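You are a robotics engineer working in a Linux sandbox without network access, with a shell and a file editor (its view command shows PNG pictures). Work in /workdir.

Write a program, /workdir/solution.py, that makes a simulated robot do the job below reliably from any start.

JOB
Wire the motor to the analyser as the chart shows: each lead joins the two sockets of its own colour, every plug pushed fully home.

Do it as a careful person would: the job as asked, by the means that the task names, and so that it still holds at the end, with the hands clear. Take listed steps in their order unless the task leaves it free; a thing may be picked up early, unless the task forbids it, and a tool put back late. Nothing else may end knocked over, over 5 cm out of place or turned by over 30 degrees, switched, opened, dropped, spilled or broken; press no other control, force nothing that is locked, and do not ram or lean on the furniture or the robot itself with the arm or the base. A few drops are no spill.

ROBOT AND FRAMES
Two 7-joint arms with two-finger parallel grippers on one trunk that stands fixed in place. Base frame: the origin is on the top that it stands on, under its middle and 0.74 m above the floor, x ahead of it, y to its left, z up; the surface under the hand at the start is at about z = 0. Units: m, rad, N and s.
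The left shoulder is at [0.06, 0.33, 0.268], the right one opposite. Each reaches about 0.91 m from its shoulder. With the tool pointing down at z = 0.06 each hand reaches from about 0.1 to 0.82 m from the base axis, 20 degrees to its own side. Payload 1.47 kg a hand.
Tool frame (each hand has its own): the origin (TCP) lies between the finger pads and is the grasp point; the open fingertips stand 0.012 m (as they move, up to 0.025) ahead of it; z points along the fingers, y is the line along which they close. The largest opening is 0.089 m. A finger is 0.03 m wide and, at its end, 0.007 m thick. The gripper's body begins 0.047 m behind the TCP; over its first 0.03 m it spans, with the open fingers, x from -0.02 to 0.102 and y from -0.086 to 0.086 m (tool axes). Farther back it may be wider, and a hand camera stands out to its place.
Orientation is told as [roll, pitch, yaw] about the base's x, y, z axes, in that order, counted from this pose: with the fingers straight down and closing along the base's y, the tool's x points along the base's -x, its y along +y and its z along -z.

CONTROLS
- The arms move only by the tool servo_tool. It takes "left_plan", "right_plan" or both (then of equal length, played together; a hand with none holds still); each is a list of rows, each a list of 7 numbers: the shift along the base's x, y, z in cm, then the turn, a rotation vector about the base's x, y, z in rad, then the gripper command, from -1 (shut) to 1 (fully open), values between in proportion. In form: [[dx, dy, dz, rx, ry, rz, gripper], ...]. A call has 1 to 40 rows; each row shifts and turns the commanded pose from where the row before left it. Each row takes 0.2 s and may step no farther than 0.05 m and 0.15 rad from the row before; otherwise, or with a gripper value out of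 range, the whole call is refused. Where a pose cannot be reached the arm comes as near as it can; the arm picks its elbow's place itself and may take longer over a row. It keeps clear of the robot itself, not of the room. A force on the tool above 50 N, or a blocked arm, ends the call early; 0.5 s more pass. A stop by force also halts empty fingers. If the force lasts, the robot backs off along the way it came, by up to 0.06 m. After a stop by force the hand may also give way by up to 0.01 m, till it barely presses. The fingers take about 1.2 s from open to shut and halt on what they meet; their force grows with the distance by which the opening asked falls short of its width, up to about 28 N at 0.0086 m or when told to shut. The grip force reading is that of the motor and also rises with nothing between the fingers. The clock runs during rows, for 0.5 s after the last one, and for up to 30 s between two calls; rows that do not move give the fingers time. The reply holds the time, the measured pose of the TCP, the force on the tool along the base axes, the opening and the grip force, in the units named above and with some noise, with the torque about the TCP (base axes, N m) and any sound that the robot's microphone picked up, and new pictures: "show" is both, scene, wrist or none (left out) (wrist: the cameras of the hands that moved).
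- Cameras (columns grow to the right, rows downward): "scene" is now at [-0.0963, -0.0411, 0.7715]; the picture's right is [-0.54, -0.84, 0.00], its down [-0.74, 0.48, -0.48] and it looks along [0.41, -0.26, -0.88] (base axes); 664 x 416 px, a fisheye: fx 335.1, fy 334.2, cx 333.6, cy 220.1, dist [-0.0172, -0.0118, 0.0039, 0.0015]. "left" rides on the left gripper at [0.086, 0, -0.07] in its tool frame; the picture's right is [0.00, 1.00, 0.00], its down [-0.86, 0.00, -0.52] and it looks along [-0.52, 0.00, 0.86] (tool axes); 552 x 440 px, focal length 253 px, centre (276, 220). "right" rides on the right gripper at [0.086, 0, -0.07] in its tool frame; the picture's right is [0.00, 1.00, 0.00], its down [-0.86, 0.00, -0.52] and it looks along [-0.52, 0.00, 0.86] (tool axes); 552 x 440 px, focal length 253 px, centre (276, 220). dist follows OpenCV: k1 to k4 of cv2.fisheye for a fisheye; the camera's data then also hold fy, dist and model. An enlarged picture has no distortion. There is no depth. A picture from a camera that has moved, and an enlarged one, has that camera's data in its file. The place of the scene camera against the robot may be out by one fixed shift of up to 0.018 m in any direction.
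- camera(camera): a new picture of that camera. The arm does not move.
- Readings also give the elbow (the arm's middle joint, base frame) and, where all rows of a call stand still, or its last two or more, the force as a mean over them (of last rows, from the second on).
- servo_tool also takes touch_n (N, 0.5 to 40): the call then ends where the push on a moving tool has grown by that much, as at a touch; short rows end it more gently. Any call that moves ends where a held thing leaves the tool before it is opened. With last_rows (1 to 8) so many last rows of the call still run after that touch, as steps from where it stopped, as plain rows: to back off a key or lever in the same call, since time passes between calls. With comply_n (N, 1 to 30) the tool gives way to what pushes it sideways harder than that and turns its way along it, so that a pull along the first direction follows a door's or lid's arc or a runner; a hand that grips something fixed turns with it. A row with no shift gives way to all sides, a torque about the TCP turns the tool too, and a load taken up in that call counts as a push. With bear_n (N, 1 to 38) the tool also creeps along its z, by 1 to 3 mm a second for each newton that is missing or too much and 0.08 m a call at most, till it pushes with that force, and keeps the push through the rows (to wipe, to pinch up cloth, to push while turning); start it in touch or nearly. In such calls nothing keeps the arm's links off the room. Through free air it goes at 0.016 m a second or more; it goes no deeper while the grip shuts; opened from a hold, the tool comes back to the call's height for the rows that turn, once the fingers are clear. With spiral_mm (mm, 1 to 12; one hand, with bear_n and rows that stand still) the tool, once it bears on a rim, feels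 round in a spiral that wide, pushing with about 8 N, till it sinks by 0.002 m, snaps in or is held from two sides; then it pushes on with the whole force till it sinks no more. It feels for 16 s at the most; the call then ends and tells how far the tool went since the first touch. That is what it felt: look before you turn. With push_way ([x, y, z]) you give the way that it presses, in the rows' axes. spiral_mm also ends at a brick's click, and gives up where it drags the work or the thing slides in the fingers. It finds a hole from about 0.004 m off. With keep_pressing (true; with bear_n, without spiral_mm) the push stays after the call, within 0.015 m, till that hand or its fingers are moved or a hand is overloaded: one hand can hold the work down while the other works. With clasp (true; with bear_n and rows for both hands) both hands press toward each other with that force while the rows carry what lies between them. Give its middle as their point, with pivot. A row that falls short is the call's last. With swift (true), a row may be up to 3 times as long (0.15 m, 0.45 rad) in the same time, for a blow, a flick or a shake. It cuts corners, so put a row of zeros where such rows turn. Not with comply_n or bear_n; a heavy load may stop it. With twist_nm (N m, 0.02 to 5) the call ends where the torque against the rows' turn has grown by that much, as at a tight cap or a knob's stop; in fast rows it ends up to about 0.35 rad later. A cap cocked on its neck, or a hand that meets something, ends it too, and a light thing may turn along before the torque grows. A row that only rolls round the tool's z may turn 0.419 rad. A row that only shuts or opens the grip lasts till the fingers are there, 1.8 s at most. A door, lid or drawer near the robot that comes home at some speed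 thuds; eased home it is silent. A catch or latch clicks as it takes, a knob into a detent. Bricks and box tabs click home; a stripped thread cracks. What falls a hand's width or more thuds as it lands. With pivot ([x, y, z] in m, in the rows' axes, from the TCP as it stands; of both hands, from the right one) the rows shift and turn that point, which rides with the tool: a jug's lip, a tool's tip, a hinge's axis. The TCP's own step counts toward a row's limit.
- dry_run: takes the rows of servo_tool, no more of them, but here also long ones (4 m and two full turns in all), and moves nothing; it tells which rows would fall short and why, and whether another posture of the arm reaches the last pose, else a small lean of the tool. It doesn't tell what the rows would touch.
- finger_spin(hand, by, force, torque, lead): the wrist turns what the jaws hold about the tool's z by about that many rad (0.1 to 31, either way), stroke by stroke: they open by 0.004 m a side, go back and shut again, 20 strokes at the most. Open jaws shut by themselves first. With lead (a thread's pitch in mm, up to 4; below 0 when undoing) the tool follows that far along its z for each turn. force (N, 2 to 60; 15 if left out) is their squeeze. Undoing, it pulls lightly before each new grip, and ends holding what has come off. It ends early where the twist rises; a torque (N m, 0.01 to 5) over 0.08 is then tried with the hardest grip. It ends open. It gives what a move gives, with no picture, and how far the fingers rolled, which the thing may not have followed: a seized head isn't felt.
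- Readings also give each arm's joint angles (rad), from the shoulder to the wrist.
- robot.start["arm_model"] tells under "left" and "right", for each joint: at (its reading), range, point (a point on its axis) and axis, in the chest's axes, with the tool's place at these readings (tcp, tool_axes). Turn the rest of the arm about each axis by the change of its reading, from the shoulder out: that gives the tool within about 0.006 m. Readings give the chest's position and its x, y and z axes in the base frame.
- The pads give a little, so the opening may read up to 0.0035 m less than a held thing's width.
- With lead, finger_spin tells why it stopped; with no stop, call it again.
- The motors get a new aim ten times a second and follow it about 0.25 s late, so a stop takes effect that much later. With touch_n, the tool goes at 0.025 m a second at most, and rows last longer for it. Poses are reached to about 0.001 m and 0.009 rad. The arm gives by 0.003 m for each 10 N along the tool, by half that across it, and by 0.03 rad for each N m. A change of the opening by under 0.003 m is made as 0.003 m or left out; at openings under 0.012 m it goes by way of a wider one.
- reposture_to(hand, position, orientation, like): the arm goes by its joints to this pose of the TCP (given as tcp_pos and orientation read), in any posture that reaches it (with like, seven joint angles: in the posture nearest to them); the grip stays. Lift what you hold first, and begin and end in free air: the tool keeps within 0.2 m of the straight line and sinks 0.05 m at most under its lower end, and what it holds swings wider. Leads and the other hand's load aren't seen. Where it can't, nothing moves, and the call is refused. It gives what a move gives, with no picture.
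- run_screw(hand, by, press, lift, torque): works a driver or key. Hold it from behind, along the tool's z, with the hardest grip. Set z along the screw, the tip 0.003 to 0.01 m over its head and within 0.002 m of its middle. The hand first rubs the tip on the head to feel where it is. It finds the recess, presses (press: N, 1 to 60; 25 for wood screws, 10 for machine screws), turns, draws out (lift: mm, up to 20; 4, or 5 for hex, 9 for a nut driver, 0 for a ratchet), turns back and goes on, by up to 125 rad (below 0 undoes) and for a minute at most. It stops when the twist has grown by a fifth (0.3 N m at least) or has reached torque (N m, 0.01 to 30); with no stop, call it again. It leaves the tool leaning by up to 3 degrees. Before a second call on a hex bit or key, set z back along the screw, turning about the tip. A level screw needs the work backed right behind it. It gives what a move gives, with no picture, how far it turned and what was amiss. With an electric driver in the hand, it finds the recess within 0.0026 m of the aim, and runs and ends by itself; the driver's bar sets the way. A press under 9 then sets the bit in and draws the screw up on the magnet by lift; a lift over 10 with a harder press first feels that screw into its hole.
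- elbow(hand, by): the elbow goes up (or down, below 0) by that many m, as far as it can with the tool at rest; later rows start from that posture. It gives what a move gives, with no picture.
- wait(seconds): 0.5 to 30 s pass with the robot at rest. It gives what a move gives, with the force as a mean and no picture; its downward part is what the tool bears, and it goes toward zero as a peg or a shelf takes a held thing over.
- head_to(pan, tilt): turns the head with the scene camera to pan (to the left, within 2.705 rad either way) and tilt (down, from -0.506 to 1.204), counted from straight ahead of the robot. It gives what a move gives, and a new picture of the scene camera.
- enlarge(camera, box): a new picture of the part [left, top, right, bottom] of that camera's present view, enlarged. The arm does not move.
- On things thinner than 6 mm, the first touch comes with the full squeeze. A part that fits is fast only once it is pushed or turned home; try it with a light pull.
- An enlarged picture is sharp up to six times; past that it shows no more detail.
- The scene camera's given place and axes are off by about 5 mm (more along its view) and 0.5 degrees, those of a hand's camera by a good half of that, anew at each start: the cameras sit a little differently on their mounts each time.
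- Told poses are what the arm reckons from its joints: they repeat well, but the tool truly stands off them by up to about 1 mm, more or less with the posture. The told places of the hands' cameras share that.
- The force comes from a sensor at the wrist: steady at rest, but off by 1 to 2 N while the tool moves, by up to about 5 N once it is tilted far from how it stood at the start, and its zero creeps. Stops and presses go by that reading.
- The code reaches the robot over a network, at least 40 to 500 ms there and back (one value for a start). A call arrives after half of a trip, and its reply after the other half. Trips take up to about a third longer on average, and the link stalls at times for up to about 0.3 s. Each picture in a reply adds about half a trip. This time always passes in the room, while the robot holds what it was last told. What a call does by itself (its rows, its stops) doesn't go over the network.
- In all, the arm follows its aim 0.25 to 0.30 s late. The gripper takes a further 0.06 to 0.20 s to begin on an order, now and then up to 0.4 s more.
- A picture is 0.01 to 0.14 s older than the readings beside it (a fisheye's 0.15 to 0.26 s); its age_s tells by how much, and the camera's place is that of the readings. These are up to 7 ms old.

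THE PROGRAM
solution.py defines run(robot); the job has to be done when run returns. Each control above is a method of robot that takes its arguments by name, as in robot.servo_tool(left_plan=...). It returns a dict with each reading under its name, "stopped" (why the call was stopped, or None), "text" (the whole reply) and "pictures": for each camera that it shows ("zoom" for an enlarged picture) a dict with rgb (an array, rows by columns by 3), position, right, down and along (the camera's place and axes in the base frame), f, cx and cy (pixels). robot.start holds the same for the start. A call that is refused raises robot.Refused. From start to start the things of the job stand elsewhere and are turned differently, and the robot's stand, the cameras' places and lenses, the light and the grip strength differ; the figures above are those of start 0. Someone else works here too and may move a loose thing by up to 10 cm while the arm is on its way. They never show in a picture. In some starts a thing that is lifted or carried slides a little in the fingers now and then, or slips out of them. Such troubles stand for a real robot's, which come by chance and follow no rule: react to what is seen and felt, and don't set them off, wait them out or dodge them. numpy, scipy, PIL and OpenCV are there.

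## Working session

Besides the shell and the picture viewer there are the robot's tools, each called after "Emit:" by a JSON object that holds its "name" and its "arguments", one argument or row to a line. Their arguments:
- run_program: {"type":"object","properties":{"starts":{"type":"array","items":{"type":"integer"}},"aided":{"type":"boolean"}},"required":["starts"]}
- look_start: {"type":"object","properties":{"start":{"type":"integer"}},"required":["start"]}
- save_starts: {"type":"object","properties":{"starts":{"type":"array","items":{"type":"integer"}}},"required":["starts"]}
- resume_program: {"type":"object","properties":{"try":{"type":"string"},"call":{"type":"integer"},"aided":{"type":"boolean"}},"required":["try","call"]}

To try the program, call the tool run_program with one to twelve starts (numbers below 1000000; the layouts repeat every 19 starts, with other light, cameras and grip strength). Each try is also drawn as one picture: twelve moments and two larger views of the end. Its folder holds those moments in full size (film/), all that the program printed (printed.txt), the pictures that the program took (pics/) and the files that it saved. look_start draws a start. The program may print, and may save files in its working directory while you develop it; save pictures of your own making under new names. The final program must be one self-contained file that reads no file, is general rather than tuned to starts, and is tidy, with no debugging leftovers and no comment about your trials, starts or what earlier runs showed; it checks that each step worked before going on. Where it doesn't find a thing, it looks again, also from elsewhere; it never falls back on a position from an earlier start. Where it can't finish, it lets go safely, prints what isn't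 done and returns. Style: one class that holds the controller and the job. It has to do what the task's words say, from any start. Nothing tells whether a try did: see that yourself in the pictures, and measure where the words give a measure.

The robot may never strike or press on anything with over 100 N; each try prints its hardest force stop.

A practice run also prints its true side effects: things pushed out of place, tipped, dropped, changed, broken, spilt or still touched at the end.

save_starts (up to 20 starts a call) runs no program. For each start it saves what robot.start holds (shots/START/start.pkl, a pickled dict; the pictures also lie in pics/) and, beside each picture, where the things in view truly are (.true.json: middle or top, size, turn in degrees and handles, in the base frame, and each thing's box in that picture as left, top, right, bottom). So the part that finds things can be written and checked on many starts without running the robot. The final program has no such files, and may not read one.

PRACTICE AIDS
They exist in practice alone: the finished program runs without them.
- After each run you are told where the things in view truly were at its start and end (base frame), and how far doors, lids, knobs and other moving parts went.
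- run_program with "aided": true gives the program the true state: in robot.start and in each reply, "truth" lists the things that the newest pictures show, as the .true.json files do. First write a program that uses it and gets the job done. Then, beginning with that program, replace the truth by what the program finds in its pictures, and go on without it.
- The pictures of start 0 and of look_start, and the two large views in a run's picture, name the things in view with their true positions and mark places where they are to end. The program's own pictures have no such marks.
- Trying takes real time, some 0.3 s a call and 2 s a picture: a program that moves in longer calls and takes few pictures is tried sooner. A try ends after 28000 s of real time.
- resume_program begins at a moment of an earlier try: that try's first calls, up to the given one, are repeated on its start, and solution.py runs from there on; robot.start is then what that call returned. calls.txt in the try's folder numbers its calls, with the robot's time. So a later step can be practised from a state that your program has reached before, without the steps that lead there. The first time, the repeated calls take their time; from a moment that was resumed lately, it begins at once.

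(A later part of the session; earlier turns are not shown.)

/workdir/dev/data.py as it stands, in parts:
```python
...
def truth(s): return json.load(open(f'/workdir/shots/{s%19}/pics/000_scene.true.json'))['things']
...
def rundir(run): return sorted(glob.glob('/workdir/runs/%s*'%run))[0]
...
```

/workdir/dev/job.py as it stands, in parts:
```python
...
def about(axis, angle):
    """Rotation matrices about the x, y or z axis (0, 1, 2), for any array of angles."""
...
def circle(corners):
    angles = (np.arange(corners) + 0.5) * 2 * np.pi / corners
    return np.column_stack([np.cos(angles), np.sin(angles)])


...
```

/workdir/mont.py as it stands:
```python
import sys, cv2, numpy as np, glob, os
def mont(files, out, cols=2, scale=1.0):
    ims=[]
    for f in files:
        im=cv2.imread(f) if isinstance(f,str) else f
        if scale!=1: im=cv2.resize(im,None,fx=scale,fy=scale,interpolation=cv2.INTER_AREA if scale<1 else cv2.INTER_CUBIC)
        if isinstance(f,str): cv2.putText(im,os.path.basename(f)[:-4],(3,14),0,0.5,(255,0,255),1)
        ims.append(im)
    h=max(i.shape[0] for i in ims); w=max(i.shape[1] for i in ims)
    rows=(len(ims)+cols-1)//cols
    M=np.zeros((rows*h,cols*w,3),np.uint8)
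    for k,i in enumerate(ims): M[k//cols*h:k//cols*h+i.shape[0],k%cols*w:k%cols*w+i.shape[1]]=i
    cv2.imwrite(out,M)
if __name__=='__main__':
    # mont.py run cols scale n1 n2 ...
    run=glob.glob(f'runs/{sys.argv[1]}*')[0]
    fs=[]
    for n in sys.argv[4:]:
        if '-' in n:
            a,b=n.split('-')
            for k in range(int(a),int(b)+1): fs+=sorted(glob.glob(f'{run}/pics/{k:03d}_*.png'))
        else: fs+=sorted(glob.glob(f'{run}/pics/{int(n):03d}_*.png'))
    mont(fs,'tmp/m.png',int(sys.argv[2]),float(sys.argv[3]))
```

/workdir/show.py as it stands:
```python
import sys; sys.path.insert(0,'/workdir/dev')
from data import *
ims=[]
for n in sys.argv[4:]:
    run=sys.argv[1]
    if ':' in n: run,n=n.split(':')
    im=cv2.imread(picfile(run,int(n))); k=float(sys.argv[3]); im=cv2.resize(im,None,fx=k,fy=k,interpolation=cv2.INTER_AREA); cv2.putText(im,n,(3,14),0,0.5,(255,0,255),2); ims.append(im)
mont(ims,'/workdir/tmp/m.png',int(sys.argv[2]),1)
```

Emit:
{"name": "run_program", "arguments": {
  "starts": [13,0,1],
  "aided": true
}}

```text
start 13: the program ran to its end; ended at 584 s after 362 calls; force stops 0; side effects: none; picture: runs/022_start13/film.png
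truly, at the start (base frame, m): blue phase lead middle [0.265, -0.204, 0.005]; blue phase plug middle [0.156, -0.189, 0.006], turned 112.0 degrees; blue phase plug middle [0.171, -0.228, 0.006], turned 112.0 degrees; yellow phase lead middle [0.298, 0.301, 0.003]; yellow phase plug middle [0.193, 0.276, 0.006], turned 114.0 degrees; yellow phase plug middle [0.21, 0.238, 0.006], turned 114.0 degrees; orange phase lead middle [0.336, 0.165, 0.003]; orange phase plug middle [0.228, 0.169, 0.006], turned 99.0 degrees; orange phase plug middle [0.235, 0.127, 0.006], turned 99.0 degrees; sensor lead middle [0.269, -0.254, 0.003]; sensor plug middle [0.169, -0.288, 0.006], turned 120.0 degrees; sensor plug middle [0.189, -0.324, 0.006], turned 120.0 degrees; motor test rig middle [0.39, -0.04, 0.027], turned -83.0 degrees; wiring chart middle [0.641, -0.013, 0.133], turned -96.0 degrees
truly, at the end (base frame, m): blue phase lead middle [0.311, -0.189, 0.036]; blue phase plug middle [0.362, -0.108, 0.055], turned -78.0 degrees; blue phase plug middle [0.172, -0.226, 0.008], turned 132.0 degrees; yellow phase lead middle [0.308, -0.041, 0.12]; yellow phase plug middle [0.366, -0.137, 0.054], turned -173.0 degrees; orange phase lead middle [0.333, -0.04, 0.067]; orange phase plug middle [0.285, 0.059, 0.009], turned -66.0 degrees; sensor lead middle [0.252, -0.236, 0.01]; sensor plug middle [0.172, -0.287, 0.01], turned 94.0 degrees; sensor plug middle [0.189, -0.315, 0.006], turned 131.0 degrees
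6 -0.7  1.3] true yaw6 tilt87 rig [ 0.3 -3.1  1.7] tip [-1.7 -0.3  2.7] [0.4  0.5  0.65 0.73]
#282 t456   touch 7 [0.3622 0.051  0.0808] [ 0.3 -0.1 -2.5]
#290 t466   press 10 False z0 81.0 0.0:-0,0,-0 -1.3:-1,1,2 -1.7:-1,1,4 -1.8:-1,1,5 -2.2:-1,2,7 -2.4:-1,1,10 -2.9:-1,1,11 -2.8:1,-2,3
#291 t466 entered | err [ 0.9  1.3 -5. ] true yaw6 tilt87
   #302 ['heard: snap']
#303 t482   press 30 True z0 82.3 0.0:-0,0,3 0.0:0,0,6 -0.2:-1,1,8 -0.5:-1,2,10 -1.1:-1,0,12 -1.6:-2,1,14 -1.7:-2,1,15 -5.5:-0,-0,9 -5.5:2,-3,0
#305 t483 IN ('yellow', 'motor') | err [0.9 1.3 0. ] true yaw6 tilt89
#307 t486 == yellow
#311 t488 stock {'black': 2, 'blue': 1, 'orange': 1, 'yellow': 1} 0.8s
#311 t488 plan ('yellow', 'analyser') [0.1860 0.2507 0.0068] h137 t-0.5 r3 | err [ 0.2  1.9 -0.3] true yaw-27 tilt1 ('left', 35, 11, None) 0.0s
#313 t494 spot [0.1856 0.2486 0.0067] h135 t3.5 r7 [0.88 0.72] | err [-0.4 -0.5  0.3] true yaw-27 tilt1
#316 t498 track [0.1861 0.2493 0.0067] h134 t2.2 r6 [0.92] | err [0.1 0.2 0.1] true yaw-27 tilt1
#318 t501 track [0.1862 0.2493 0.0067] h134 t3.6 r6 [0.83] | err [0.2 0.2 0.3] true yaw-27 tilt1
#319 t503 gripped w0.0127 [-19.0 0.0 29.5] b33.9 [0.2057 0.2289 0.0275]
#321 t524 carried w0.0127 [0.2 0.3 0.7]
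#323 t527 look [-19.1 1.6 29.0] b34.6  err [ 0.8 -1.8  0.5] true yaw-84 tilt88 rig [-2.7 -1.5 -0.5] tip [ 4.5 -0.6 17. ] [0.44 0.62 0.61 0.47]
#325 t534   touch 4 [ 0.3717 -0.1363  0.088 ] [0.5 0.5 2. ]
#328 t538 look [-19.2 1.7 28.8] b34.9  err [ 0.6 -1.4  0.8] true yaw-84 tilt88 rig [-1.7 -2.5  0. ] tip [2.9 0.9 2.7] [0.32 0.46 0.64 0.36]
#330 t540 look [-19.3 1.6 29.3] b35.2  err [ 0.3 -1.   1.4] true yaw-85 tilt89 rig [-1.7 -2.   0. ] tip [ 2.1 -0.2  4.4] [0.33 0.48 0.64 0.45]
#332 t542 look [-19.4 1.6 29.0] b35.3  err [ 0.9 -1.   1. ] true yaw-85 tilt89 rig [-2.3 -1.7 -0.2] tip [ 1.1 -0.4  3.2] [0.33 0.49 0.64 0.48]
#333 t545   touch 7 [ 0.3841 -0.1356  0.0872] [1.9 0.8 1.5]
#345 t560   press 10 False z0 86.9 0.0:1,-1,2 -1.3:2,-1,2 -1.4:3,-1,3 -2.6:2,0,4 -3.5:1,0,6 -5.9:2,-0,3 -6.3:1,0,5 -6.4:1,0,6 -6.9:1,1,8 -7.5:0,2,10 -7.9:0,1,11 -7.8:1,0,5
#346 t560 entered | err [ 1.1  0.6 -5. ] true yaw-85 tilt88
   #357 ['heard: snap']
#358 t577   press 30 True z0 84.0 0.0:-1,1,5 -0.1:-1,1,7 -0.2:-1,2,9 -0.3:-1,1,10 -0.5:-0,1,11 -0.8:-1,2,13 -1.2:-1,3,15 -5.3:0,-1,10 -5.2:2,-4,1
#360 t579 IN ('yellow', 'analyser') | err [ 0.1 -0.4  0. ] true yaw-83 tilt89
#362 t583 end [('blue', 'analyser'), ('orange', 'motor'), ('yellow', 'motor'), ('yellow', 'analyser')]

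start 0: the program crashed; ended at 231 s after 136 calls; force stops 0; side effects: a lead is still touched; picture: runs/022_start0/film.png
truly, at the start (base frame, m): blue phase lead middle [0.315, -0.233, 0.004]; blue phase plug middle [0.255, -0.146, 0.006], turned 81.0 degrees; blue phase plug middle [0.248, -0.187, 0.006], turned 81.0 degrees; yellow phase lead middle [0.308, 0.246, 0.003]; yellow phase plug middle [0.211, 0.294, 0.006], turned 75.0 degrees; yellow phase plug middle [0.2, 0.253, 0.006], turned 75.0 degrees; orange phase lead middle [0.301, 0.138, 0.003]; orange phase plug middle [0.194, 0.155, 0.006], turned 92.0 degrees; orange phase plug middle [0.196, 0.113, 0.006], turned 92.0 degrees; sensor lead middle [0.254, -0.234, 0.003]; sensor plug middle [0.152, -0.196, 0.006], turned 102.0 degrees; sensor plug middle [0.161, -0.238, 0.006], turned 102.0 degrees; wiring chart middle [0.613, -0.073, 0.133], turned -101.0 degrees; motor test rig middle [0.375, -0.053, 0.027], turned -91.0 degrees
truly, at the end (base frame, m): blue phase lead middle [0.297, -0.106, 0.047]; blue phase plug middle [0.157, -0.093, 0.007], turned 110.0 degrees; yellow phase lead middle [0.308, 0.246, 0.003]; yellow phase plug middle [0.211, 0.294, 0.006], turned 75.0 degrees; yellow phase plug middle [0.2, 0.253, 0.006], turned 75.0 degrees; orange phase lead middle [0.301, 0.138, 0.003]; orange phase plug middle [0.194, 0.155, 0.006], turned 92.0 degrees; orange phase plug middle [0.196, 0.113, 0.006], turned 92.0 degrees; sensor lead middle [0.254, -0.234, 0.003]; sensor plug middle [0.152, -0.196, 0.006], turned 101.0 degrees; motor test rig middle [0.375, -0.053, 0.027], turned -91.0 degrees
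beside the blue plug ['wire:1284', 'restage:1146', 'settle:50', 'settle:1105']
the fingers do not get beside the blue plug
#114 t192 == blue
#120 t199 stock {'black': 2, 'blue': 1, 'orange': 2, 'yellow': 2} 0.7s
#120 t199 plan ('blue', 'motor') [0.1797 -0.1083 0.0082] h-156 t-4.4 r1 | err [-1.1 -1.2  0.4] true yaw206 tilt0 ('right', 90, 10, '[0.1300 -0.1000 0.0065] h-158 t-0.0 r-0') 0.2s
#122 t205 spot [0.1799 -0.1095 0.0130] h-154 t-3.5 r1 [0.76 0.7 ] | err [-1.1 -2.1  5.4] true yaw206 tilt0
#125 t210 track [0.1785 -0.1101 0.0137] h-154 t-5.8 r-0 [0.8] | err [-2.6 -2.7  5.7] true yaw206 tilt0
#127 t213 track [0.1782 -0.1100 0.0122] h-154 t-3.9 r-1 [0.79] | err [-2.9 -2.6  4.5] true yaw206 tilt0
#129 t215 track [0.1812 -0.1086 0.0070] h-154 t0.5 r-11 [0.81] | err [ 0.2 -1.2  0.1] true yaw206 tilt0
#131 t217 track [0.1810 -0.1086 0.0070] h-154 t0.7 r-16 [0.88] | err [-0.  -1.2  0.1] true yaw206 tilt0
#132 t219 gripped w0.0136 [-19.5 0.0 12.8] b89.5 [ 0.1921 -0.1028  0.0267]
#134 t227 carried w0.0136 [ 0.1 -0.3  0.3]
#135 t229   touch 4 [ 0.1413 -0.0949  0.027 ] [ 0.3 -0.1  0.6]
Traceback (most recent call last):
  File "solution.py", line 3, in run
    def run(robot): devrun.go(robot)
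                    ~~~~~~~~~^^^^^^^
  File "/workdir/dev/devrun.py", line 79, in go
    try: w.run()
         ~~~~~^^
  File "/workdir/dev/job.py", line 1314, in run
    self.wire(lead)
    ~~~~~~~~~^^^^^^
  File "/workdir/dev/devrun.py", line 39, in wire
    try: super().wire(lead)
         ~~~~~~~~~~~~^^^^^^
  File "/workdir/dev/job.py", line 1284, in wire
    grip = self.restage(hand, lead, grip, plan.stage)
  File "/workdir/dev/job.py", line 1144, in restage
    self.glide(hand, *(raised(self.grip_for(lead, stage, slant).tool, 0.002)
    ~~~~~~~~~~^^^^^^^^^^^^^^^^^^^^^^^^^^^^^^^^^^^^^^^^^^^^^^^^^^^^^^^^^^^^^^
  File "/workdir/dev/job.py", line 1144, in <genexpr>
    self.glide(hand, *(raised(self.grip_for(lead, stage, slant).tool, 0.002)
                              ^^^^^^^^^^^^^^^^^^^^^^^^^^^^^^^^^^^^^^
AttributeError: 'NoneType' object has no attribute 'tool'

start 1: the program ran to its end; ended at 368 s after 221 calls; force stops 0; side effects: none; picture: runs/022_start1/film.png
truly, at the start (base frame, m): blue phase lead middle [0.3, -0.241, 0.003]; blue phase plug middle [0.193, -0.224, 0.006], turned 92.0 degrees; blue phase plug middle [0.195, -0.266, 0.006], turned 92.0 degrees; yellow phase lead middle [0.217, 0.189, 0.008]; yellow phase plug middle [0.109, 0.165, 0.006], turned 123.0 degrees; yellow phase plug middle [0.132, 0.13, 0.006], turned 123.0 degrees; orange phase lead middle [0.308, 0.182, 0.003]; orange phase plug middle [0.206, 0.218, 0.006], turned 82.0 degrees; orange phase plug middle [0.2, 0.177, 0.006], turned 82.0 degrees; sensor lead middle [0.301, -0.387, 0.003]; sensor plug middle [0.204, -0.344, 0.006], turned 77.0 degrees; sensor plug middle [0.195, -0.385, 0.006], turned 77.0 degrees; wiring chart middle [0.56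, -0.043, 0.133], turned -92.0 degrees; motor test rig middle [0.341, -0.043, 0.027], turned -89.0 degrees
truly, at the end (base frame, m): blue phase lead middle [0.293, -0.203, 0.042]; blue phase plug middle [0.305, -0.108, 0.054], turned -89.0 degrees; blue phase plug middle [0.169, -0.28, 0.007], turned 111.0 degrees; yellow phase lead middle [0.359, 0.039, 0.056]; yellow phase plug middle [0.301, 0.125, 0.011], turned 65.0 degrees; yellow phase plug middle [0.255, 0.041, 0.018], turned 102.0 degrees; orange phase lead middle [0.268, 0.139, 0.01]; orange phase plug middle [0.198, 0.227, 0.006], turned 46.0 degrees; orange phase plug middle [0.154, 0.143, 0.006], turned 80.0 degrees; sensor lead middle [0.28, -0.303, 0.005]; sensor plug middle [0.203, -0.343, 0.009], turned 76.0 degrees; sensor plug middle [0.182, -0.317, 0.006], turned 88.0 degrees
61 t4.1 r-1 [0.91 0.67] | err [-0.4 -0.   0.2] true yaw201 tilt2
#173 t296 FAIL the arm's way is not free ['wire:1281', 'glide:624']
the arm's way is not free
#175 t298 == orange
#179 t300 stock {'black': 2, 'blue': 1, 'orange': 2, 'yellow': 2} 0.7s
#179 t300 plan ('orange', 'motor') [0.1882 0.1788 0.0082] h171 t-4.3 r-1 | err [-1.9  0.2  1.4] true yaw172 tilt0 ('left', 70, 10, '[0.2200 0.2900 0.0065] h180 t-0.0 r-0') 1.9s
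#182 t308 spot [0.1911 0.1785 0.0088] h172 t-5.3 r-6 [0.87 0.82] | err [1.  0.1 1.8] true yaw172 tilt0
#185 t312 track [0.1908 0.1792 0.0071] h172 t-1.0 r-5 [0.88] | err [0.7 0.8 0.9] true yaw172 tilt0
#185 t312 FAIL the arm's way is not free ['wire:1282', 'settle:50', 'settle:1106', 'glide:624']
the arm's way is not free
#188 t315 == orange
#193 t320 stock {'black': 2, 'blue': 1, 'orange': 2, 'yellow': 2} 0.7s
#193 t320 plan ('orange', 'motor') [0.1875 0.1786 0.0094] h158 t38.2 r-4 | err [-5.2 -1.4  9.6] true yaw172 tilt0 ('left', 35, 9, None) 0.0s
#195 t328 spot [0.1910 0.1788 0.0083] h172 t-4.1 r-4 [0.86 0.8 ] | err [0.9 0.3 1.5] true yaw172 tilt0
#195 t328 plan ('orange', 'motor') [0.1910 0.1788 0.0083] h172 t-4.1 r-4 | err [0.9 0.3 1.5] true yaw172 tilt0 ('left', 43, 7, None) 0.2s
#197 t330 spot [0.1916 0.1783 0.0080] h172 t-3.4 r-5 [0.86 0.74] | err [ 1.5 -0.1  1.4] true yaw172 tilt0
#200 t334 track [0.1909 0.1789 0.0070] h172 t-0.8 r-4 [0.88] | err [0.8 0.5 0.9] true yaw172 tilt0
#202 t338 track [0.1912 0.1792 0.0067] h172 t1.3 r-5 [0.9] | err [1.1 0.8 1. ] true yaw172 tilt0
#203 t340 gripped w0.0128 [-20.6 0.0 29.1] b41.1 [0.2195 0.175  0.028 ]
#205 t352 carried w0.0024 [ 0.   0.5 -3. ]
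#207 t355 FAIL the orange plug is not seen in the fingers ['wire:1289', 'enter:1175', 'look_at_socket:53', 'look_at_socket:1151', 'look_in_hand:1128']
the orange plug is not seen in the fingers
#211 t360 == yellow
#215 t363 stock {'black': 2, 'blue': 1, 'orange': 2, 'yellow': 2} 0.8s
#215 t363 plan ('yellow', 'motor') [0.2488 0.0420 0.0066] h178 t4.0 r5 | err [  3.8   0.7 -10.7] true yaw192 tilt46 None 0.1s
#215 t363 FAIL the yellow plug cannot be reached ['wire:1268']
the yellow plug cannot be reached
#217 t366 == yellow
#220 t366 stock {'black': 2, 'blue': 1, 'orange': 2, 'yellow': 2} 0.8s
#220 t366 plan ('yellow', 'motor') [0.2488 0.0420 0.0066] h178 t3.9 r5 | err [  3.8   0.7 -10.7] true yaw192 tilt46 None 0.1s
#220 t366 FAIL the yellow plug cannot be reached ['wire:1268']
the yellow plug cannot be reached
#221 t366 end [('blue', 'analyser')]
```

```bash
cd /workdir; cat > lg.sh <<'E'
#!/bin/sh
# lg.sh RUN [pattern]
f=$(ls -d runs/$1* | head -1)/printed.txt
grep -E "${2:-FAIL|IN |end|stop}" $f | sed -E 's/  +/ /g; s/true //; s/0\.([0-9]{3})[0-9]/.\1/g' | cut -c1-${3:-190}
E
chmod +x lg.sh; for s in 13 0 1; do echo == $s; ./lg.sh 022_start$s'/' ; done; echo; ./lg.sh 022_start13 '.' | head -60
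```

```text
== 13
== 0
== 1

#9 t17 cal left [ .002 -.001 -.000 .003 .000 .000] [ .390 -.041 0. ]
#14 t26 cal right [ .003 -0. -.008 .000 -.003 -.000] [ .391 -.039 0. ]
#18 t28 == black
#21 t28 stock {'black': 2, 'blue': 2, 'orange': 2, 'yellow': 2} 0.7s
#21 t28 plan ('black', 'analyser') [.156 -.293 .005] h-142 t14.1 r2 | err [-3.1 1.5 2.8] yaw210 tilt0 ('right', 35, 11, None) 0.1s
#23 t35 spot [.158 -.293 .006] h-150 t-1.4 r1 [0.82 0.79] | err [0.1 0.3 0.3] yaw210 tilt0
#23 t35 plan ('black', 'analyser') [.158 -.293 .006] h-150 t-1.4 r1 | err [0.1 0.3 0.3] yaw210 tilt0 ('right', 35, 12, None) 0.0s
#25 t36 spot [.158 -.293 .006] h-150 t-0.1 r-0 [0.82 0.77] | err [-0.2 0.5 -0. ] yaw210 tilt0
#28 t40 track [.157 -.293 .006] h-150 t-1.7 r-1 [0.78] | err [-0.4 1.1 0.3] yaw210 tilt0
#30 t44 track [.157 -.292 .006] h-150 t-1.5 r0 [0.77] | err [-0.4 1.3 0.2] yaw210 tilt0
#31 t46 gripped w.016 [-21.6 0.0 29.1] b34.9 [ .183 -.278 .027]
#33 t62 carried w.017 [ 0.1 -0.3 -0.2]
#35 t65 look [-21.8 0.9 28.6] b34.4 err [ 0.9 -0.2 1.5] yaw8 tilt88 rig [-3.2 -0.7 -0.6] tip [ 3. -1.1 16.6] [0.41 0.4 0.67 0.75]
#37 t72 touch 4 [ .367 -.073 .082] [ 0.3 -0.4 0.8]
#40 t76 look [-21.9 1.1 31.5] b33.9 err [ 0.5 -0.7 -0.9] yaw7 tilt89 rig [-2.9 -1. -0.4] tip [2.5 0.8 2. ] [0.43 0.47 0.71 0.64]
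#42 t78 look [-22.0 0.8 31.2] b34.0 err [-0. -0.4 -1.6] yaw7 tilt89 rig [-3.6 -0.3 -0.4] tip [-3.5 -0.7 1.3] [0.43 0.45 0.69 0.83]
#44 t80 look [-22.0 1.0 31.0] b34.1 err [ 0. -0.6 -1.5] yaw7 tilt89 rig [-2.9 -0.8 -0.5] tip [-2.8 0.3 1.5] [0.41 0.47 0.71 0.83]
#45 t83 touch 7 [ 0.375 -.073 .082] [ 0.3 -0.6 0.6]
#50 t90 press 10 False z0 82.6 0.0:-0,-1,3 0.0:-1,-1,6 -0.1:-1,-2,8 -0.1:-1,-2,13 0.1:0,0,1
#53 t92 look [-22.1 0.8 31.0] b34.4 err [ 0.6 -0.4 -1. ] yaw7 tilt89 rig [-2.9 -0.9 -0.3] tip [-1.2 0.5 1.8] [0.42 0.48 0.73 0.84]
#55 t95 look [-22.2 1.2 31.2] b34.7 err [-0.1 -0.4 -1.2] yaw7 tilt89 rig [-3.2 -1.3 -0.6] tip [-0.6 -0.1 1.9] [0.41 0.49 0.73 0.81]
#57 t97 look [-22.3 0.9 30.9] b34.7 err [ 0.2 -0.2 -1. ] yaw7 tilt88 rig [-3.5 -0.7 -0.3] tip [-1.3 -0.6 1.8] [0.4 0.44 0.73 0.85]
#58 t100 touch 7 [ .376 -.073 .082] [ 0.3 -0.5 0.4]
#63 t106 press 10 False z0 82.6 0.0:-0,-1,3 -0.1:-1,-1,6 0.0:-0,-2,8 -0.1:-0,-3,14 0.0:-0,0,0
#66 t109 look [-22.3 1.5 31.0] b34.5 err [-0.1 -1.4 -1.1] yaw7 tilt88 rig [-3.2 -1.2 -0.3] tip [-4.7 0.2 1.7] [0.46 0.64 0.72 0.84]
#68 t111 look [-22.4 1.2 31.0] b34.7 err [ 0.1 -1.1 -1.2] yaw7 tilt88 rig [-2.7 -1. -0.3] tip [-5.1 0.2 1.6] [0.49 0.63 0.72 0.83]
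#70 t113 look [-22.5 1.3 31.1] b34.7 err [-0.4 -0.8 -1.2] yaw7 tilt88 rig [-3. -0.9 -0.2] tip [-3.4 -0.7 1.5] [0.42 0.48 0.73 0.86]
#71 t116 touch 7 [ .374 -.074 .082] [ 0.3 -0.4 0.4]
#75 t121 press 10 False z0 82.6 0.0:1,-1,3 0.0:0,-1,6 -0.1:-1,-3,11 0.1:-0,-0,1
#78 t124 look [-22.6 0.8 30.8] b34.9 err [-0.6 -0.9 -1.9] yaw7 tilt88 rig [-3.2 -1. -0.4] tip [-0.1 0.8 2. ] [0.46 0.52 0.74 0.83]
#80 t127 look [-22.7 0.7 31.0] b35.0 err [-0. -0.9 -1. ] yaw7 tilt88 rig [-3.3 -0.7 -0.5] tip [ 0.4 -0.6 2. ] [0.47 0.55 0.74 0.85]
#82 t129 look [-22.8 0.9 31.1] b34.5 err [-0.2 -0.8 -1.8] yaw7 tilt88 rig [-3.1 -0.9 -0.4] tip [-0.2 0.1 1.1] [0.45 0.47 0.72 0.67]
#83 t131 touch 7 [ .378 -.073 .082] [ 0.1 -0.6 0.8]
#88 t138 press 10 False z0 82.4 0.0:-0,-1,3 -0.1:-0,-1,6 -0.2:-1,-2,8 -0.2:-0,-1,13 0.0:-0,0,1
#91 t141 look [-22.9 1.4 31.0] b35.0 err [ 0. -1.1 -1.3] yaw7 tilt89 rig [-2.7 -1.2 -0.4] tip [-5.9 -0.5 1.6] [0.42 0.55 0.71 0.83]
#93 t143 look [-23.0 1.2 30.5] b35.4 err [ 0.1 -0.9 -1.8] yaw7 tilt88 rig [-2.8 -1.9 -0.2] tip [-5.9 1.6 1.9] [0.42 0.5 0.75 0.84]
#95 t145 look [-23.0 0.8 30.3] b35.8 err [-0.6 -0.5 -1. ] yaw7 tilt88 rig [-3.2 -0.8 -0.2] tip [-5.3 -1.2 1.7] [0.46 0.59 0.74 0.86]
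#96 t148 touch 7 [ .373 -.074 .082] [ 0.3 -0.5 0.4]
#100 t153 press 10 False z0 82.3 0.0:-1,-1,3 -0.1:-1,0,5 -0.1:0,-1,10 0.1:-0,0,0
#100 t153 FAIL the black plug does not find its socket ['wire:1289', 'enter:1194']
the black plug does not find its socket
#106 t179 == black
#110 t181 stock {'black': 2, 'blue': 2, 'orange': 2, 'yellow': 2} 0.7s
#110 t181 plan ('black', 'analyser') [.154 -.292 .005] h-164 t8.0 r-1 | err [-0.2 -0.6 -2.4] yaw202 tilt21 None 0.1s
#110 t181 FAIL the black plug cannot be reached ['wire:1268']
the black plug cannot be reached
#112 t184 == blue
#115 t184 stock {'black': 2, 'blue': 2, 'orange': 2, 'yellow': 2} 0.7s
#115 t184 plan ('blue', 'analyser') [.144 -.190 .008] h-161 t-5.3 r0 | err [-1. 1.1 1.6] yaw203 tilt0 ('right', 35, 8, None) 0.0s
#117 t188 spot [.146 -.192 .006] h-158 t2.3 r-3 [0.73 0.54] | err [ 0.9 -0.2 1. ] yaw203 tilt0
#120 t192 track [.146 -.191 .006] h-157 t0.6 r-1 [0.82] | err [0.8 0.6 0.7] yaw203 tilt0
#122 t195 track [.146 -.190 .006] h-157 t0.4 r0 [0.73] | err [0.2 1. 0.6] yaw203 tilt0
#123 t197 gripped w.012 [-21.0 0.0 30.0] b35.7 [ .173 -.180 .027]
#125 t210 carried w.012 [-0.1 -1. -1.1]
#127 t214 look [-21.1 0.5 29.3] b35.6 err [ 0.7 -0. 0.4] yaw8 tilt89 rig [-2.7 -0.9 -1. ] tip [ 2.7 0.3 17.4] [0.37 0.56 0.69 0.39]
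#129 t220 touch 4 [ .371 -.106 .087] [ 0. -0.3 1. ]
#132 t224 look [-21.1 0.6 29.5] b35.3 err [ 0.7 -0.7 0.4] yaw8 tilt89 rig [-2.6 -0.9 -0.7] tip [ 2.7 -0.6 4.1] [0.38 0.5 0.75 0.46]
#134 t226 look [-21.1 0.6 29.7] b35.2 err [ 1.2 -0.7 0.1] yaw8 tilt89 rig [-3. -0.9 -1. ] tip [2.4 0.4 4.1] [0.39 0.5 0.76 0.46]
#136 t229 look [-21.1 0.6 29.5] b35.0 err [ 0.2 -0.2 0.6] yaw8 tilt89 rig [-2.8 -0.8 -0.5] tip [2.4 0. 4.1] [0.38 0.52 0.75 0.45]
#137 t234 touch 7 [ .383 -.105 .079] [ 0.3 -0.1 0. ]grep: runs/022_start13/calls.txt/printed.txt: Not a directory
grep: runs/022_start0/calls.txt/printed.txt: Not a directory
grep: runs/022_start1/calls.txt/printed.txt: Not a directory
```

```bash
cd /workdir; sed -i 's#ls -d runs/$1\* | head -1#ls -d runs/$1 runs/$1* 2>/dev/null | head -1#' lg.sh; for s in 13 0 1; do echo == $s; ./lg.sh 022_start$s ; done; python3 show.py 022_start13 3 1 35 40 44 66 132 136
```

```text
== 13
#100 t153 FAIL the black plug does not find its socket ['wire:1289', 'enter:1194']
#110 t181 FAIL the black plug cannot be reached ['wire:1268']
#156 t257 IN ('blue', 'analyser') | err [ 0.6 0.4 -1. ] yaw8 tilt89
#165 t269 FAIL the arm's way is not free ['wire:1281', 'glide:624']
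#174 t277 FAIL the arm's way is not free ['wire:1281', 'glide:624']
#241 t390 IN ('orange', 'motor') | err [0.5 1.5 0. ] yaw42 tilt89
#248 t400 FAIL the orange plug cannot be reached ['wire:1268']
#253 t402 FAIL the orange plug cannot be reached ['wire:1268']
#305 t483 IN ('yellow', 'motor') | err [0.9 1.3 0. ] yaw6 tilt89
#360 t579 IN ('yellow', 'analyser') | err [ 0.1 -0.4 0. ] yaw-83 tilt89
#362 t583 end [('blue', 'analyser'), ('orange', 'motor'), ('yellow', 'motor'), ('yellow', 'analyser')]
== 0
#21 t28 FAIL the black plug cannot be reached ['wire:1268']
#26 t31 FAIL the black plug cannot be reached ['wire:1268']
#85 t138 IN ('blue', 'analyser') | err [-0.4 -1.4 0. ] yaw-30 tilt89
#111 t189 FAIL the fingers do not get beside the blue plug ['wire:1284', 'restage:1146', 'settle:50', 'settle:1105']
== 1
#92 t149 FAIL the black plug does not find its socket ['wire:1289', 'enter:1194']
#102 t177 FAIL the black plug cannot be reached ['wire:1268']
#155 t274 IN ('blue', 'analyser') | err [-0.6 -0. 0. ] yaw1 tilt89
#164 t288 FAIL the arm's way is not free ['wire:1281', 'glide:624']
#173 t296 FAIL the arm's way is not free ['wire:1281', 'glide:624']
#185 t312 FAIL the arm's way is not free ['wire:1282', 'settle:50', 'settle:1106', 'glide:624']
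#207 t355 FAIL the orange plug is not seen in the fingers ['wire:1289', 'enter:1175', 'look_at_socket:53', 'look_at_socket:1151', 'look_in_hand:1128']
#215 t363 FAIL the yellow plug cannot be reached ['wire:1268']
#220 t366 FAIL the yellow plug cannot be reached ['wire:1268']
#221 t366 end [('blue', 'analyser')]
```

View /workdir/tmp/m.png

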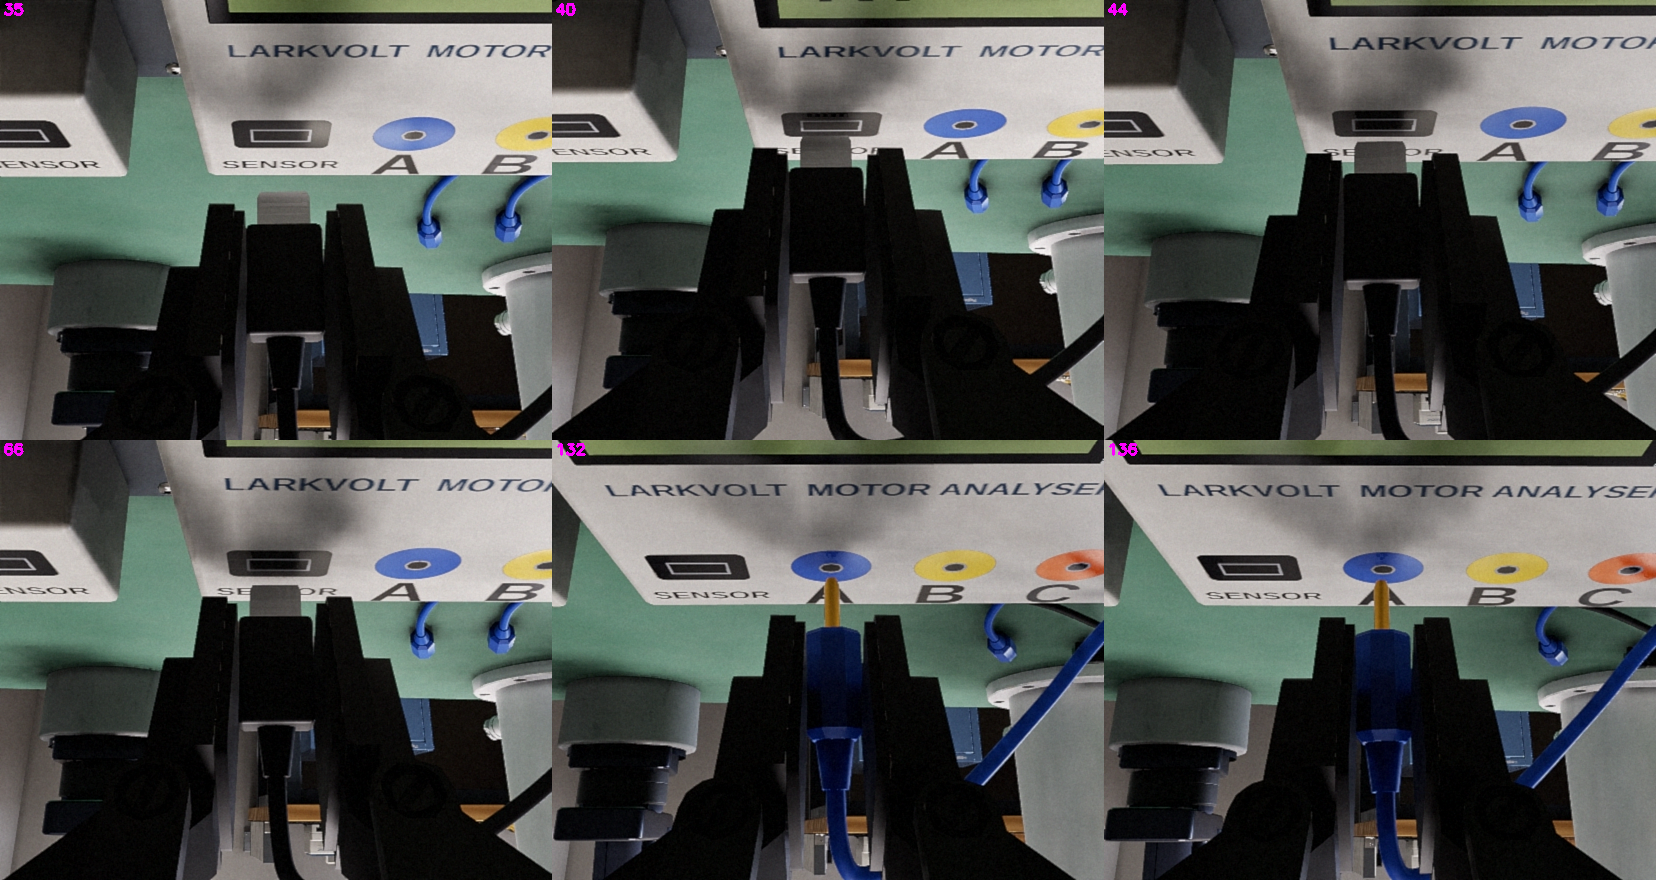

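```bash
cd /workdir; cat tmp/t7.py; for s in 13 0 1; do ./lg.sh 022_start$s 'plan.*None [0-9]|FAIL|plan.*blue.*motor|plan.*orange' 200 | grep -B1 -E 'FAIL.*(reached|free)' | grep -v '^--'; done
```

```text
exec(open('tmp/t5.py').read().split("if __name__")[0])
for s in map(int,sys.argv[1:]):
    w=setup(s); out=[]; w.bench=None; w.table=box((-0.1,-0.36,-1),(0.7,0.53,1))
    for lead in LEADS:
        P=sorted(w.loose.get(lead,[]),key=lambda p:abs(p[0][1]-w.rig[0][1])); o=''
        if len(P)<2: out.append(lead+' ?'); continue
        side=1 if P[0][0][1]>w.rig[0][1] else -1; B=('motor','analyser')[::side]
        for k,(plug,b) in enumerate(zip(P,B)):
            anchor=P[1][0] if k==0 else w.socket_pose((lead,B[0]))[0]
            if k:
                d=(plug[0]-anchor)*[1,1,0]; n=np.linalg.norm(d)
                plug=(np.r_[(anchor+unit(d)*np.clip(n,0.17,0.27))[:2],0.0065],plug_axes(unit(unit(d)+0.7*plug[1][:,2]))); w.loose[lead]=[plug]
            t=time.time(); r=w.plan(lead,plug,(lead,b),anchor,HANDS[::side],k==1)
            o+=' %s%2.0f:%2.0f'%(r.hand[0],np.degrees(r.slant),r.room*1000) if r else ' -------'
            if r and r.stage: o+='>%.0fcm%.0f'%(100*np.linalg.norm(r.stage[0]-plug[0]),np.degrees(heading(r.stage[1][:,2])))
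            o+='(%.0fs)'%(time.time()-t)
            w.plugged.append((lead,b))
        del w.loose[lead]
        out.append(lead[:3]+o)
    print(s,' | '.join(out),flush=True)
#110 t181 plan ('black', 'analyser') [.154 -.292 .005] h-164 t8.0 r-1 | err [-0.2 -0.6 -2.4] yaw202 tilt21 None 0.1s
#110 t181 FAIL the black plug cannot be reached ['wire:1268']
#162 t261 plan ('blue', 'motor') [.163 -.231 .005] h-142 t20.1 r-0 | err [-1.1 1.9 1.2] yaw224 tilt11 ('right', 35, 11, None) 0.1s
#165 t269 FAIL the arm's way is not free ['wire:1281', 'glide:624']
#171 t272 plan ('blue', 'motor') [.163 -.231 .005] h-143 t19.4 r-0 | err [-1.1 1.9 1.1] yaw224 tilt11 ('right', 35, 11, None) 0.1s
#174 t277 FAIL the arm's way is not free ['wire:1281', 'glide:624']
#248 t400 plan ('orange', 'analyser') [.281 .068 .006] h113 t16.7 r-1 | err [ 0.3 1.1 -0.2] yaw24 tilt15 None 0.2s
#248 t400 FAIL the orange plug cannot be reached ['wire:1268']
#253 t402 plan ('orange', 'analyser') [.281 .068 .005] h112 t17.1 r-1 | err [ 0.3 1.1 -0.1] yaw24 tilt15 None 0.2s
#253 t402 FAIL the orange plug cannot be reached ['wire:1268']
#21 t28 plan ('black', 'analyser') [.440 -.059 .005] h-3 t15.1 r-3 | err [276.1 137.4 3.1] yaw192 tilt0 None 0.1s
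#21 t28 FAIL the black plug cannot be reached ['wire:1268']
#26 t31 plan ('black', 'analyser') [.440 -.061 .009] h-1 t-0.9 r87 | err [276.2 135.1 2.9] yaw192 tilt0 None 0.1s
#26 t31 FAIL the black plug cannot be reached ['wire:1268']
#102 t177 plan ('black', 'analyser') [.166 -.319 .007] h177 t-2.8 r1 | err [-2.6 -2.8 0.6] yaw178 tilt0 None 0.1s
#102 t177 FAIL the black plug cannot be reached ['wire:1268']
#161 t280 plan ('blue', 'motor') [.157 -.285 .006] h-156 t14.0 r-1 | err [-3. -1.1 1.5] yaw201 tilt2 ('right', 35, 11, None) 0.1s
#164 t288 FAIL the arm's way is not free ['wire:1281', 'glide:624']
#170 t291 plan ('blue', 'motor') [.157 -.285 .006] h-156 t14.0 r-2 | err [-3. -1.2 1.5] yaw201 tilt2 ('right', 35, 11, None) 0.1s
#173 t296 FAIL the arm's way is not free ['wire:1281', 'glide:624']
#179 t300 plan ('orange', 'motor') [.188 .178 .008] h171 t-4.3 r-1 | err [-1.9 0.2 1.4] yaw172 tilt0 ('left', 70, 10, '[.220 .290 .006] h180 t-0.0 r-0') 1.9s
#185 t312 FAIL the arm's way is not free ['wire:1282', 'settle:50', 'settle:1106', 'glide:624']
#215 t363 plan ('yellow', 'motor') [.248 .042 .006] h178 t4.0 r5 | err [ 3.8 0.7 -10.7] yaw192 tilt46 None 0.1s
#215 t363 FAIL the yellow plug cannot be reached ['wire:1268']
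#220 t366 plan ('yellow', 'motor') [.248 .042 .006] h178 t3.9 r5 | err [ 3.8 0.7 -10.7] yaw192 tilt46 None 0.1s
#220 t366 FAIL the yellow plug cannot be reached ['wire:1268']
```

```bash
cd /workdir; python3 - <<'E'
import sys; sys.path.insert(0,'dev')
from data import *
def pics(run):
    d=rundir(run); return [(int(l.split()[0]),l.split()[3]) for l in open(d+'/calls.txt') if l.split()[3] in('camera',)]
for r in('022_start1/','022_start13','022_start0'): print([n for n,k in pics(r.rstrip('/'))])
E
python3 show.py 022_start1 3 1 19 20 191 205 213 214
```

```text
[4, 15, 21, 31, 93, 102, 103, 107, 119, 128, 161, 165, 170, 174, 179, 186, 193, 205, 208, 215, 216, 220, 221]
[4, 15, 21, 33, 101, 110, 111, 115, 125, 162, 166, 171, 175, 180, 196, 205, 248, 249, 253, 254, 258, 270, 311, 321]
[4, 15, 21, 22, 26, 27, 31, 41, 50, 91, 101, 112, 120, 134]
```

View /workdir/tmp/m.png

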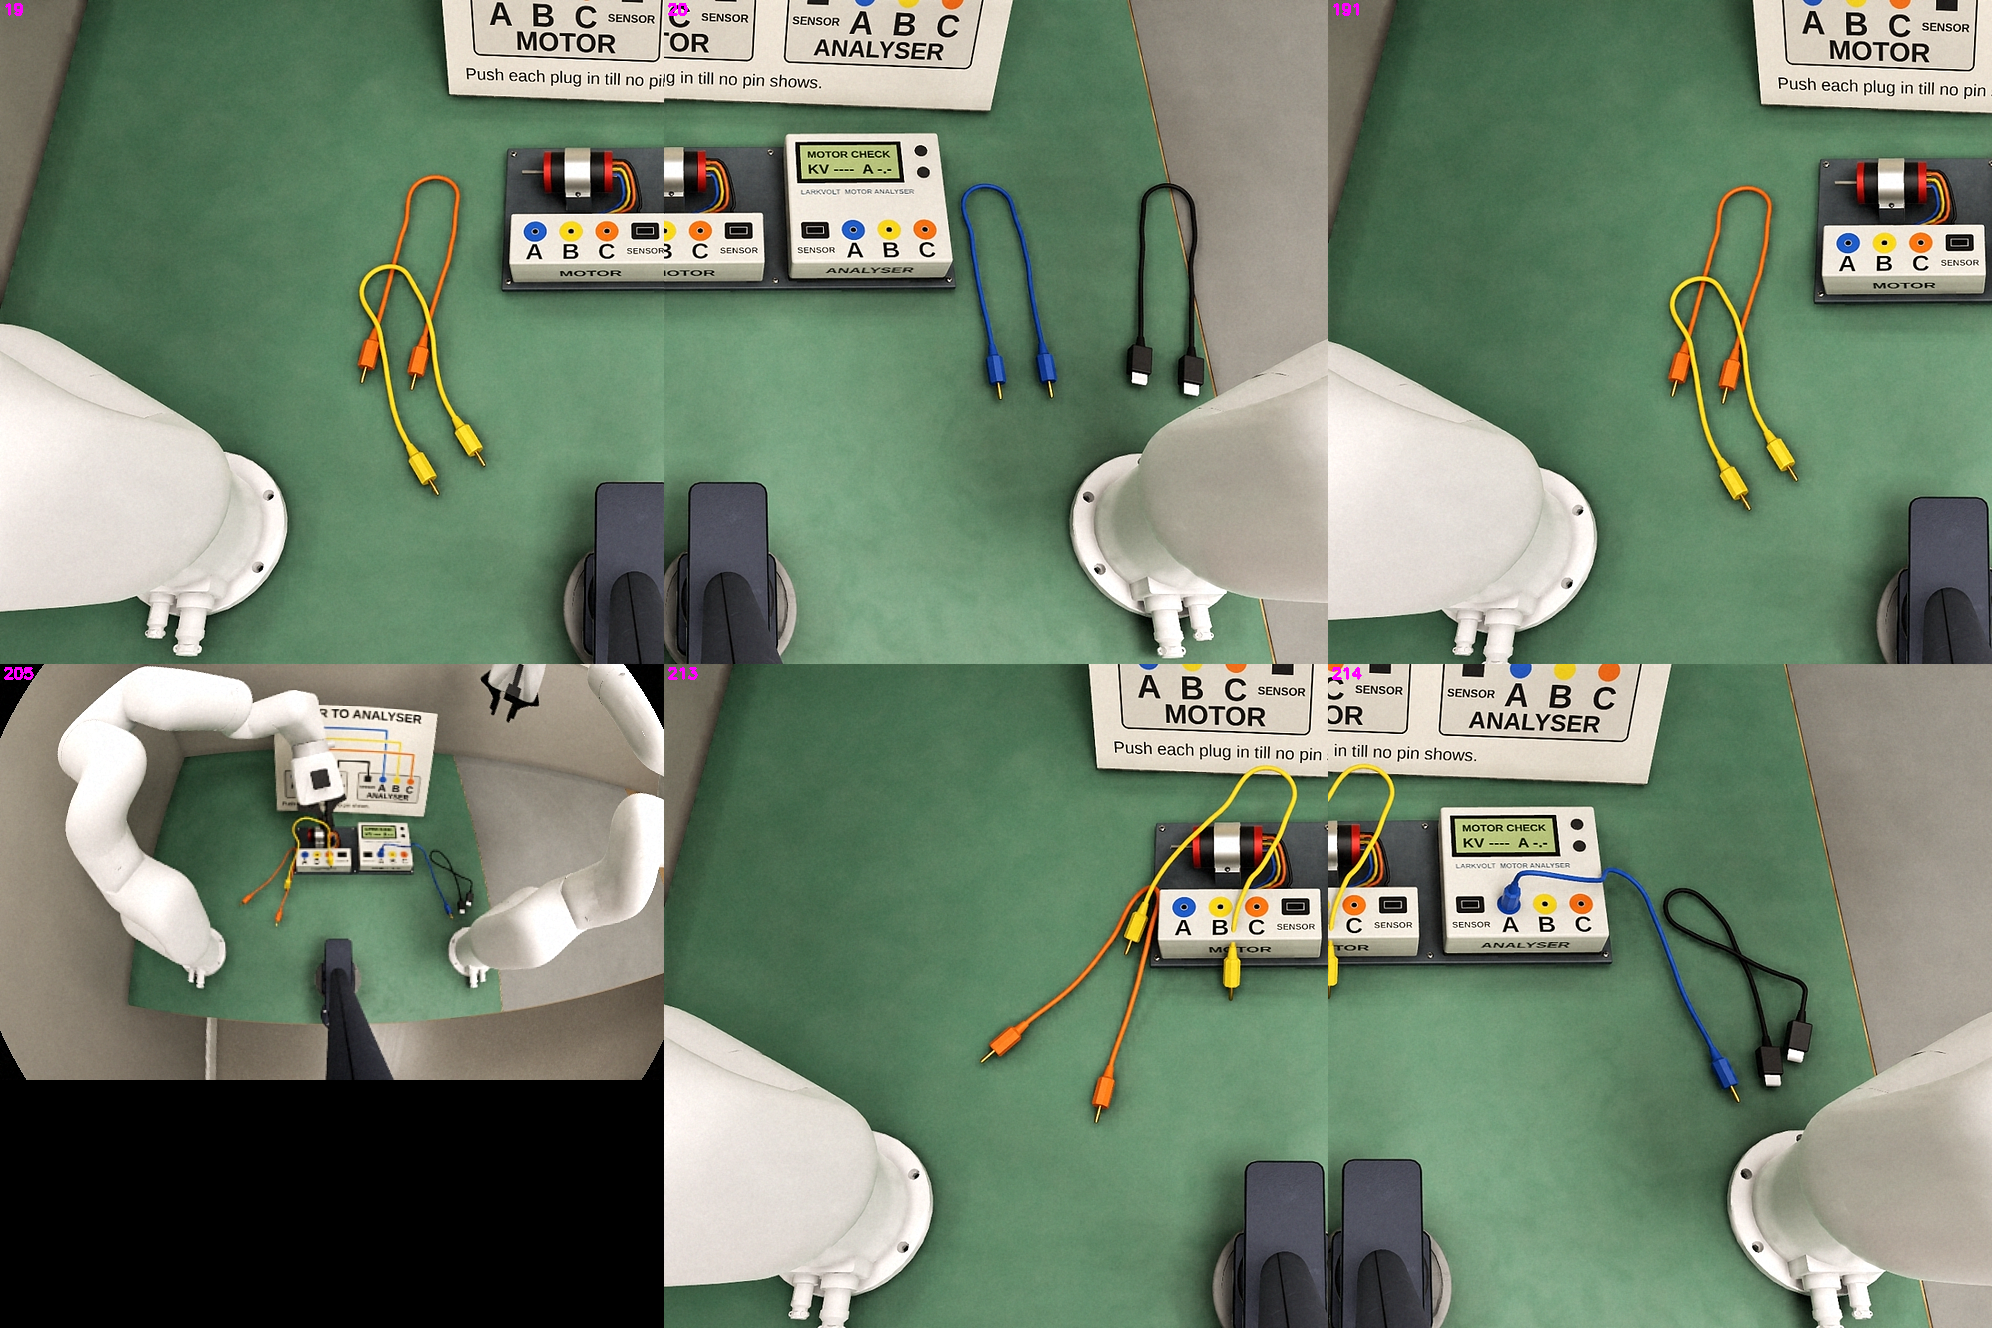

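```bash
cd /workdir; cat tmp/t5.py | head -20; cat > tmp/lay.py <<'E'
import sys; sys.path.insert(0,'dev')
from data import *
C={'blue':(255,80,0),'yellow':(0,200,220),'orange':(0,120,255),'sensor':(0,0,0)}
ims=[]
for s in range(19):
    im=np.full((270,390,3),255,np.uint8); f=lambda p:(int(195-p[1]*380),int(255-p[0]*380))
    for t in truth(s):
        c=C.get(t['name'].split()[0],(128,128,128))
        if 'corners' in t: cv2.polylines(im,[np.array([f(p) for p in t['corners']])],True,c,2 if t['top_z']>0.0085 else 1)
        elif 'plug' in t['name']: cv2.circle(im,f(t['centre']),3,c,-1)
        else:
            R=about(2,np.radians(t['yaw'])); cv2.polylines(im,[np.array([f(t['centre']+R@(np.array([a,b,0])*t['size']/2)) for a,b in((1,1),(1,-1),(-1,-1),(-1,1))])],True,c,1)
    for y in(0.33,-0.33): cv2.circle(im,f((0.06,y)),24,(160,160,160),1)
    cv2.circle(im,f((0,0)),19,(160,160,160),1); cv2.putText(im,str(s),(3,16),0,0.6,(255,0,255),2); cv2.rectangle(im,(0,0),(389,269),(0,0,0),1); ims.append(im)
mont(ims,'tmp/m.png',5,1)
E
python3 tmp/lay.py
```

```text
import sys; sys.path.insert(0,'dev')
from data import *
def setup(s):
    w=W(s); T=truth(s)
    rig=[t for t in T if t['name']=='motor test rig'][0]; ch=[t for t in T if t['name']=='wiring chart'][0]
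    w.rig=(np.array(rig['centre'])*[1,1,0],about(2,np.radians(rig['yaw']+90)))
    A=about(2,np.radians(ch['yaw']+90)); foot=np.array(ch['centre'])*[1,1,0]-A[:,0]*0.0965
    w.room=w.room[:3]+[box((-1,0.53,-1),(2,2,2)),box((0.7,-2,-1),(2,2,2)),box((0,-0.21,0),(0.1,0.21,0.283),foot,A@about(1,0.36))]
    w.now=dict(w.now); 
    for h in HANDS: w.now[h+'_joint angles']=PARKED
    for b in ROUND_SOCKETS:
        w.sockets.update({(l,b):y for l,y in zip(PHASES,ROUND_SOCKETS[b])}); w.sockets['black',b]=FLAT_SOCKETS[b]
    for t in T:
        if 'plug' in t['name']:
            lead=t['name'].split()[0].replace('sensor','black'); a=np.radians(t['yaw']+90); d=np.array([np.cos(a),np.sin(a),0])
            w.loose.setdefault(lead,[]).append((np.r_[t['centre'][:2],0.0065]+d*(0.0125 if lead=='black' else 0.01),plug_axes(d)))
    return w
if __name__=='__main__':
  for s in range(19):
    w=setup(s); out=[]; t=time.time()
```

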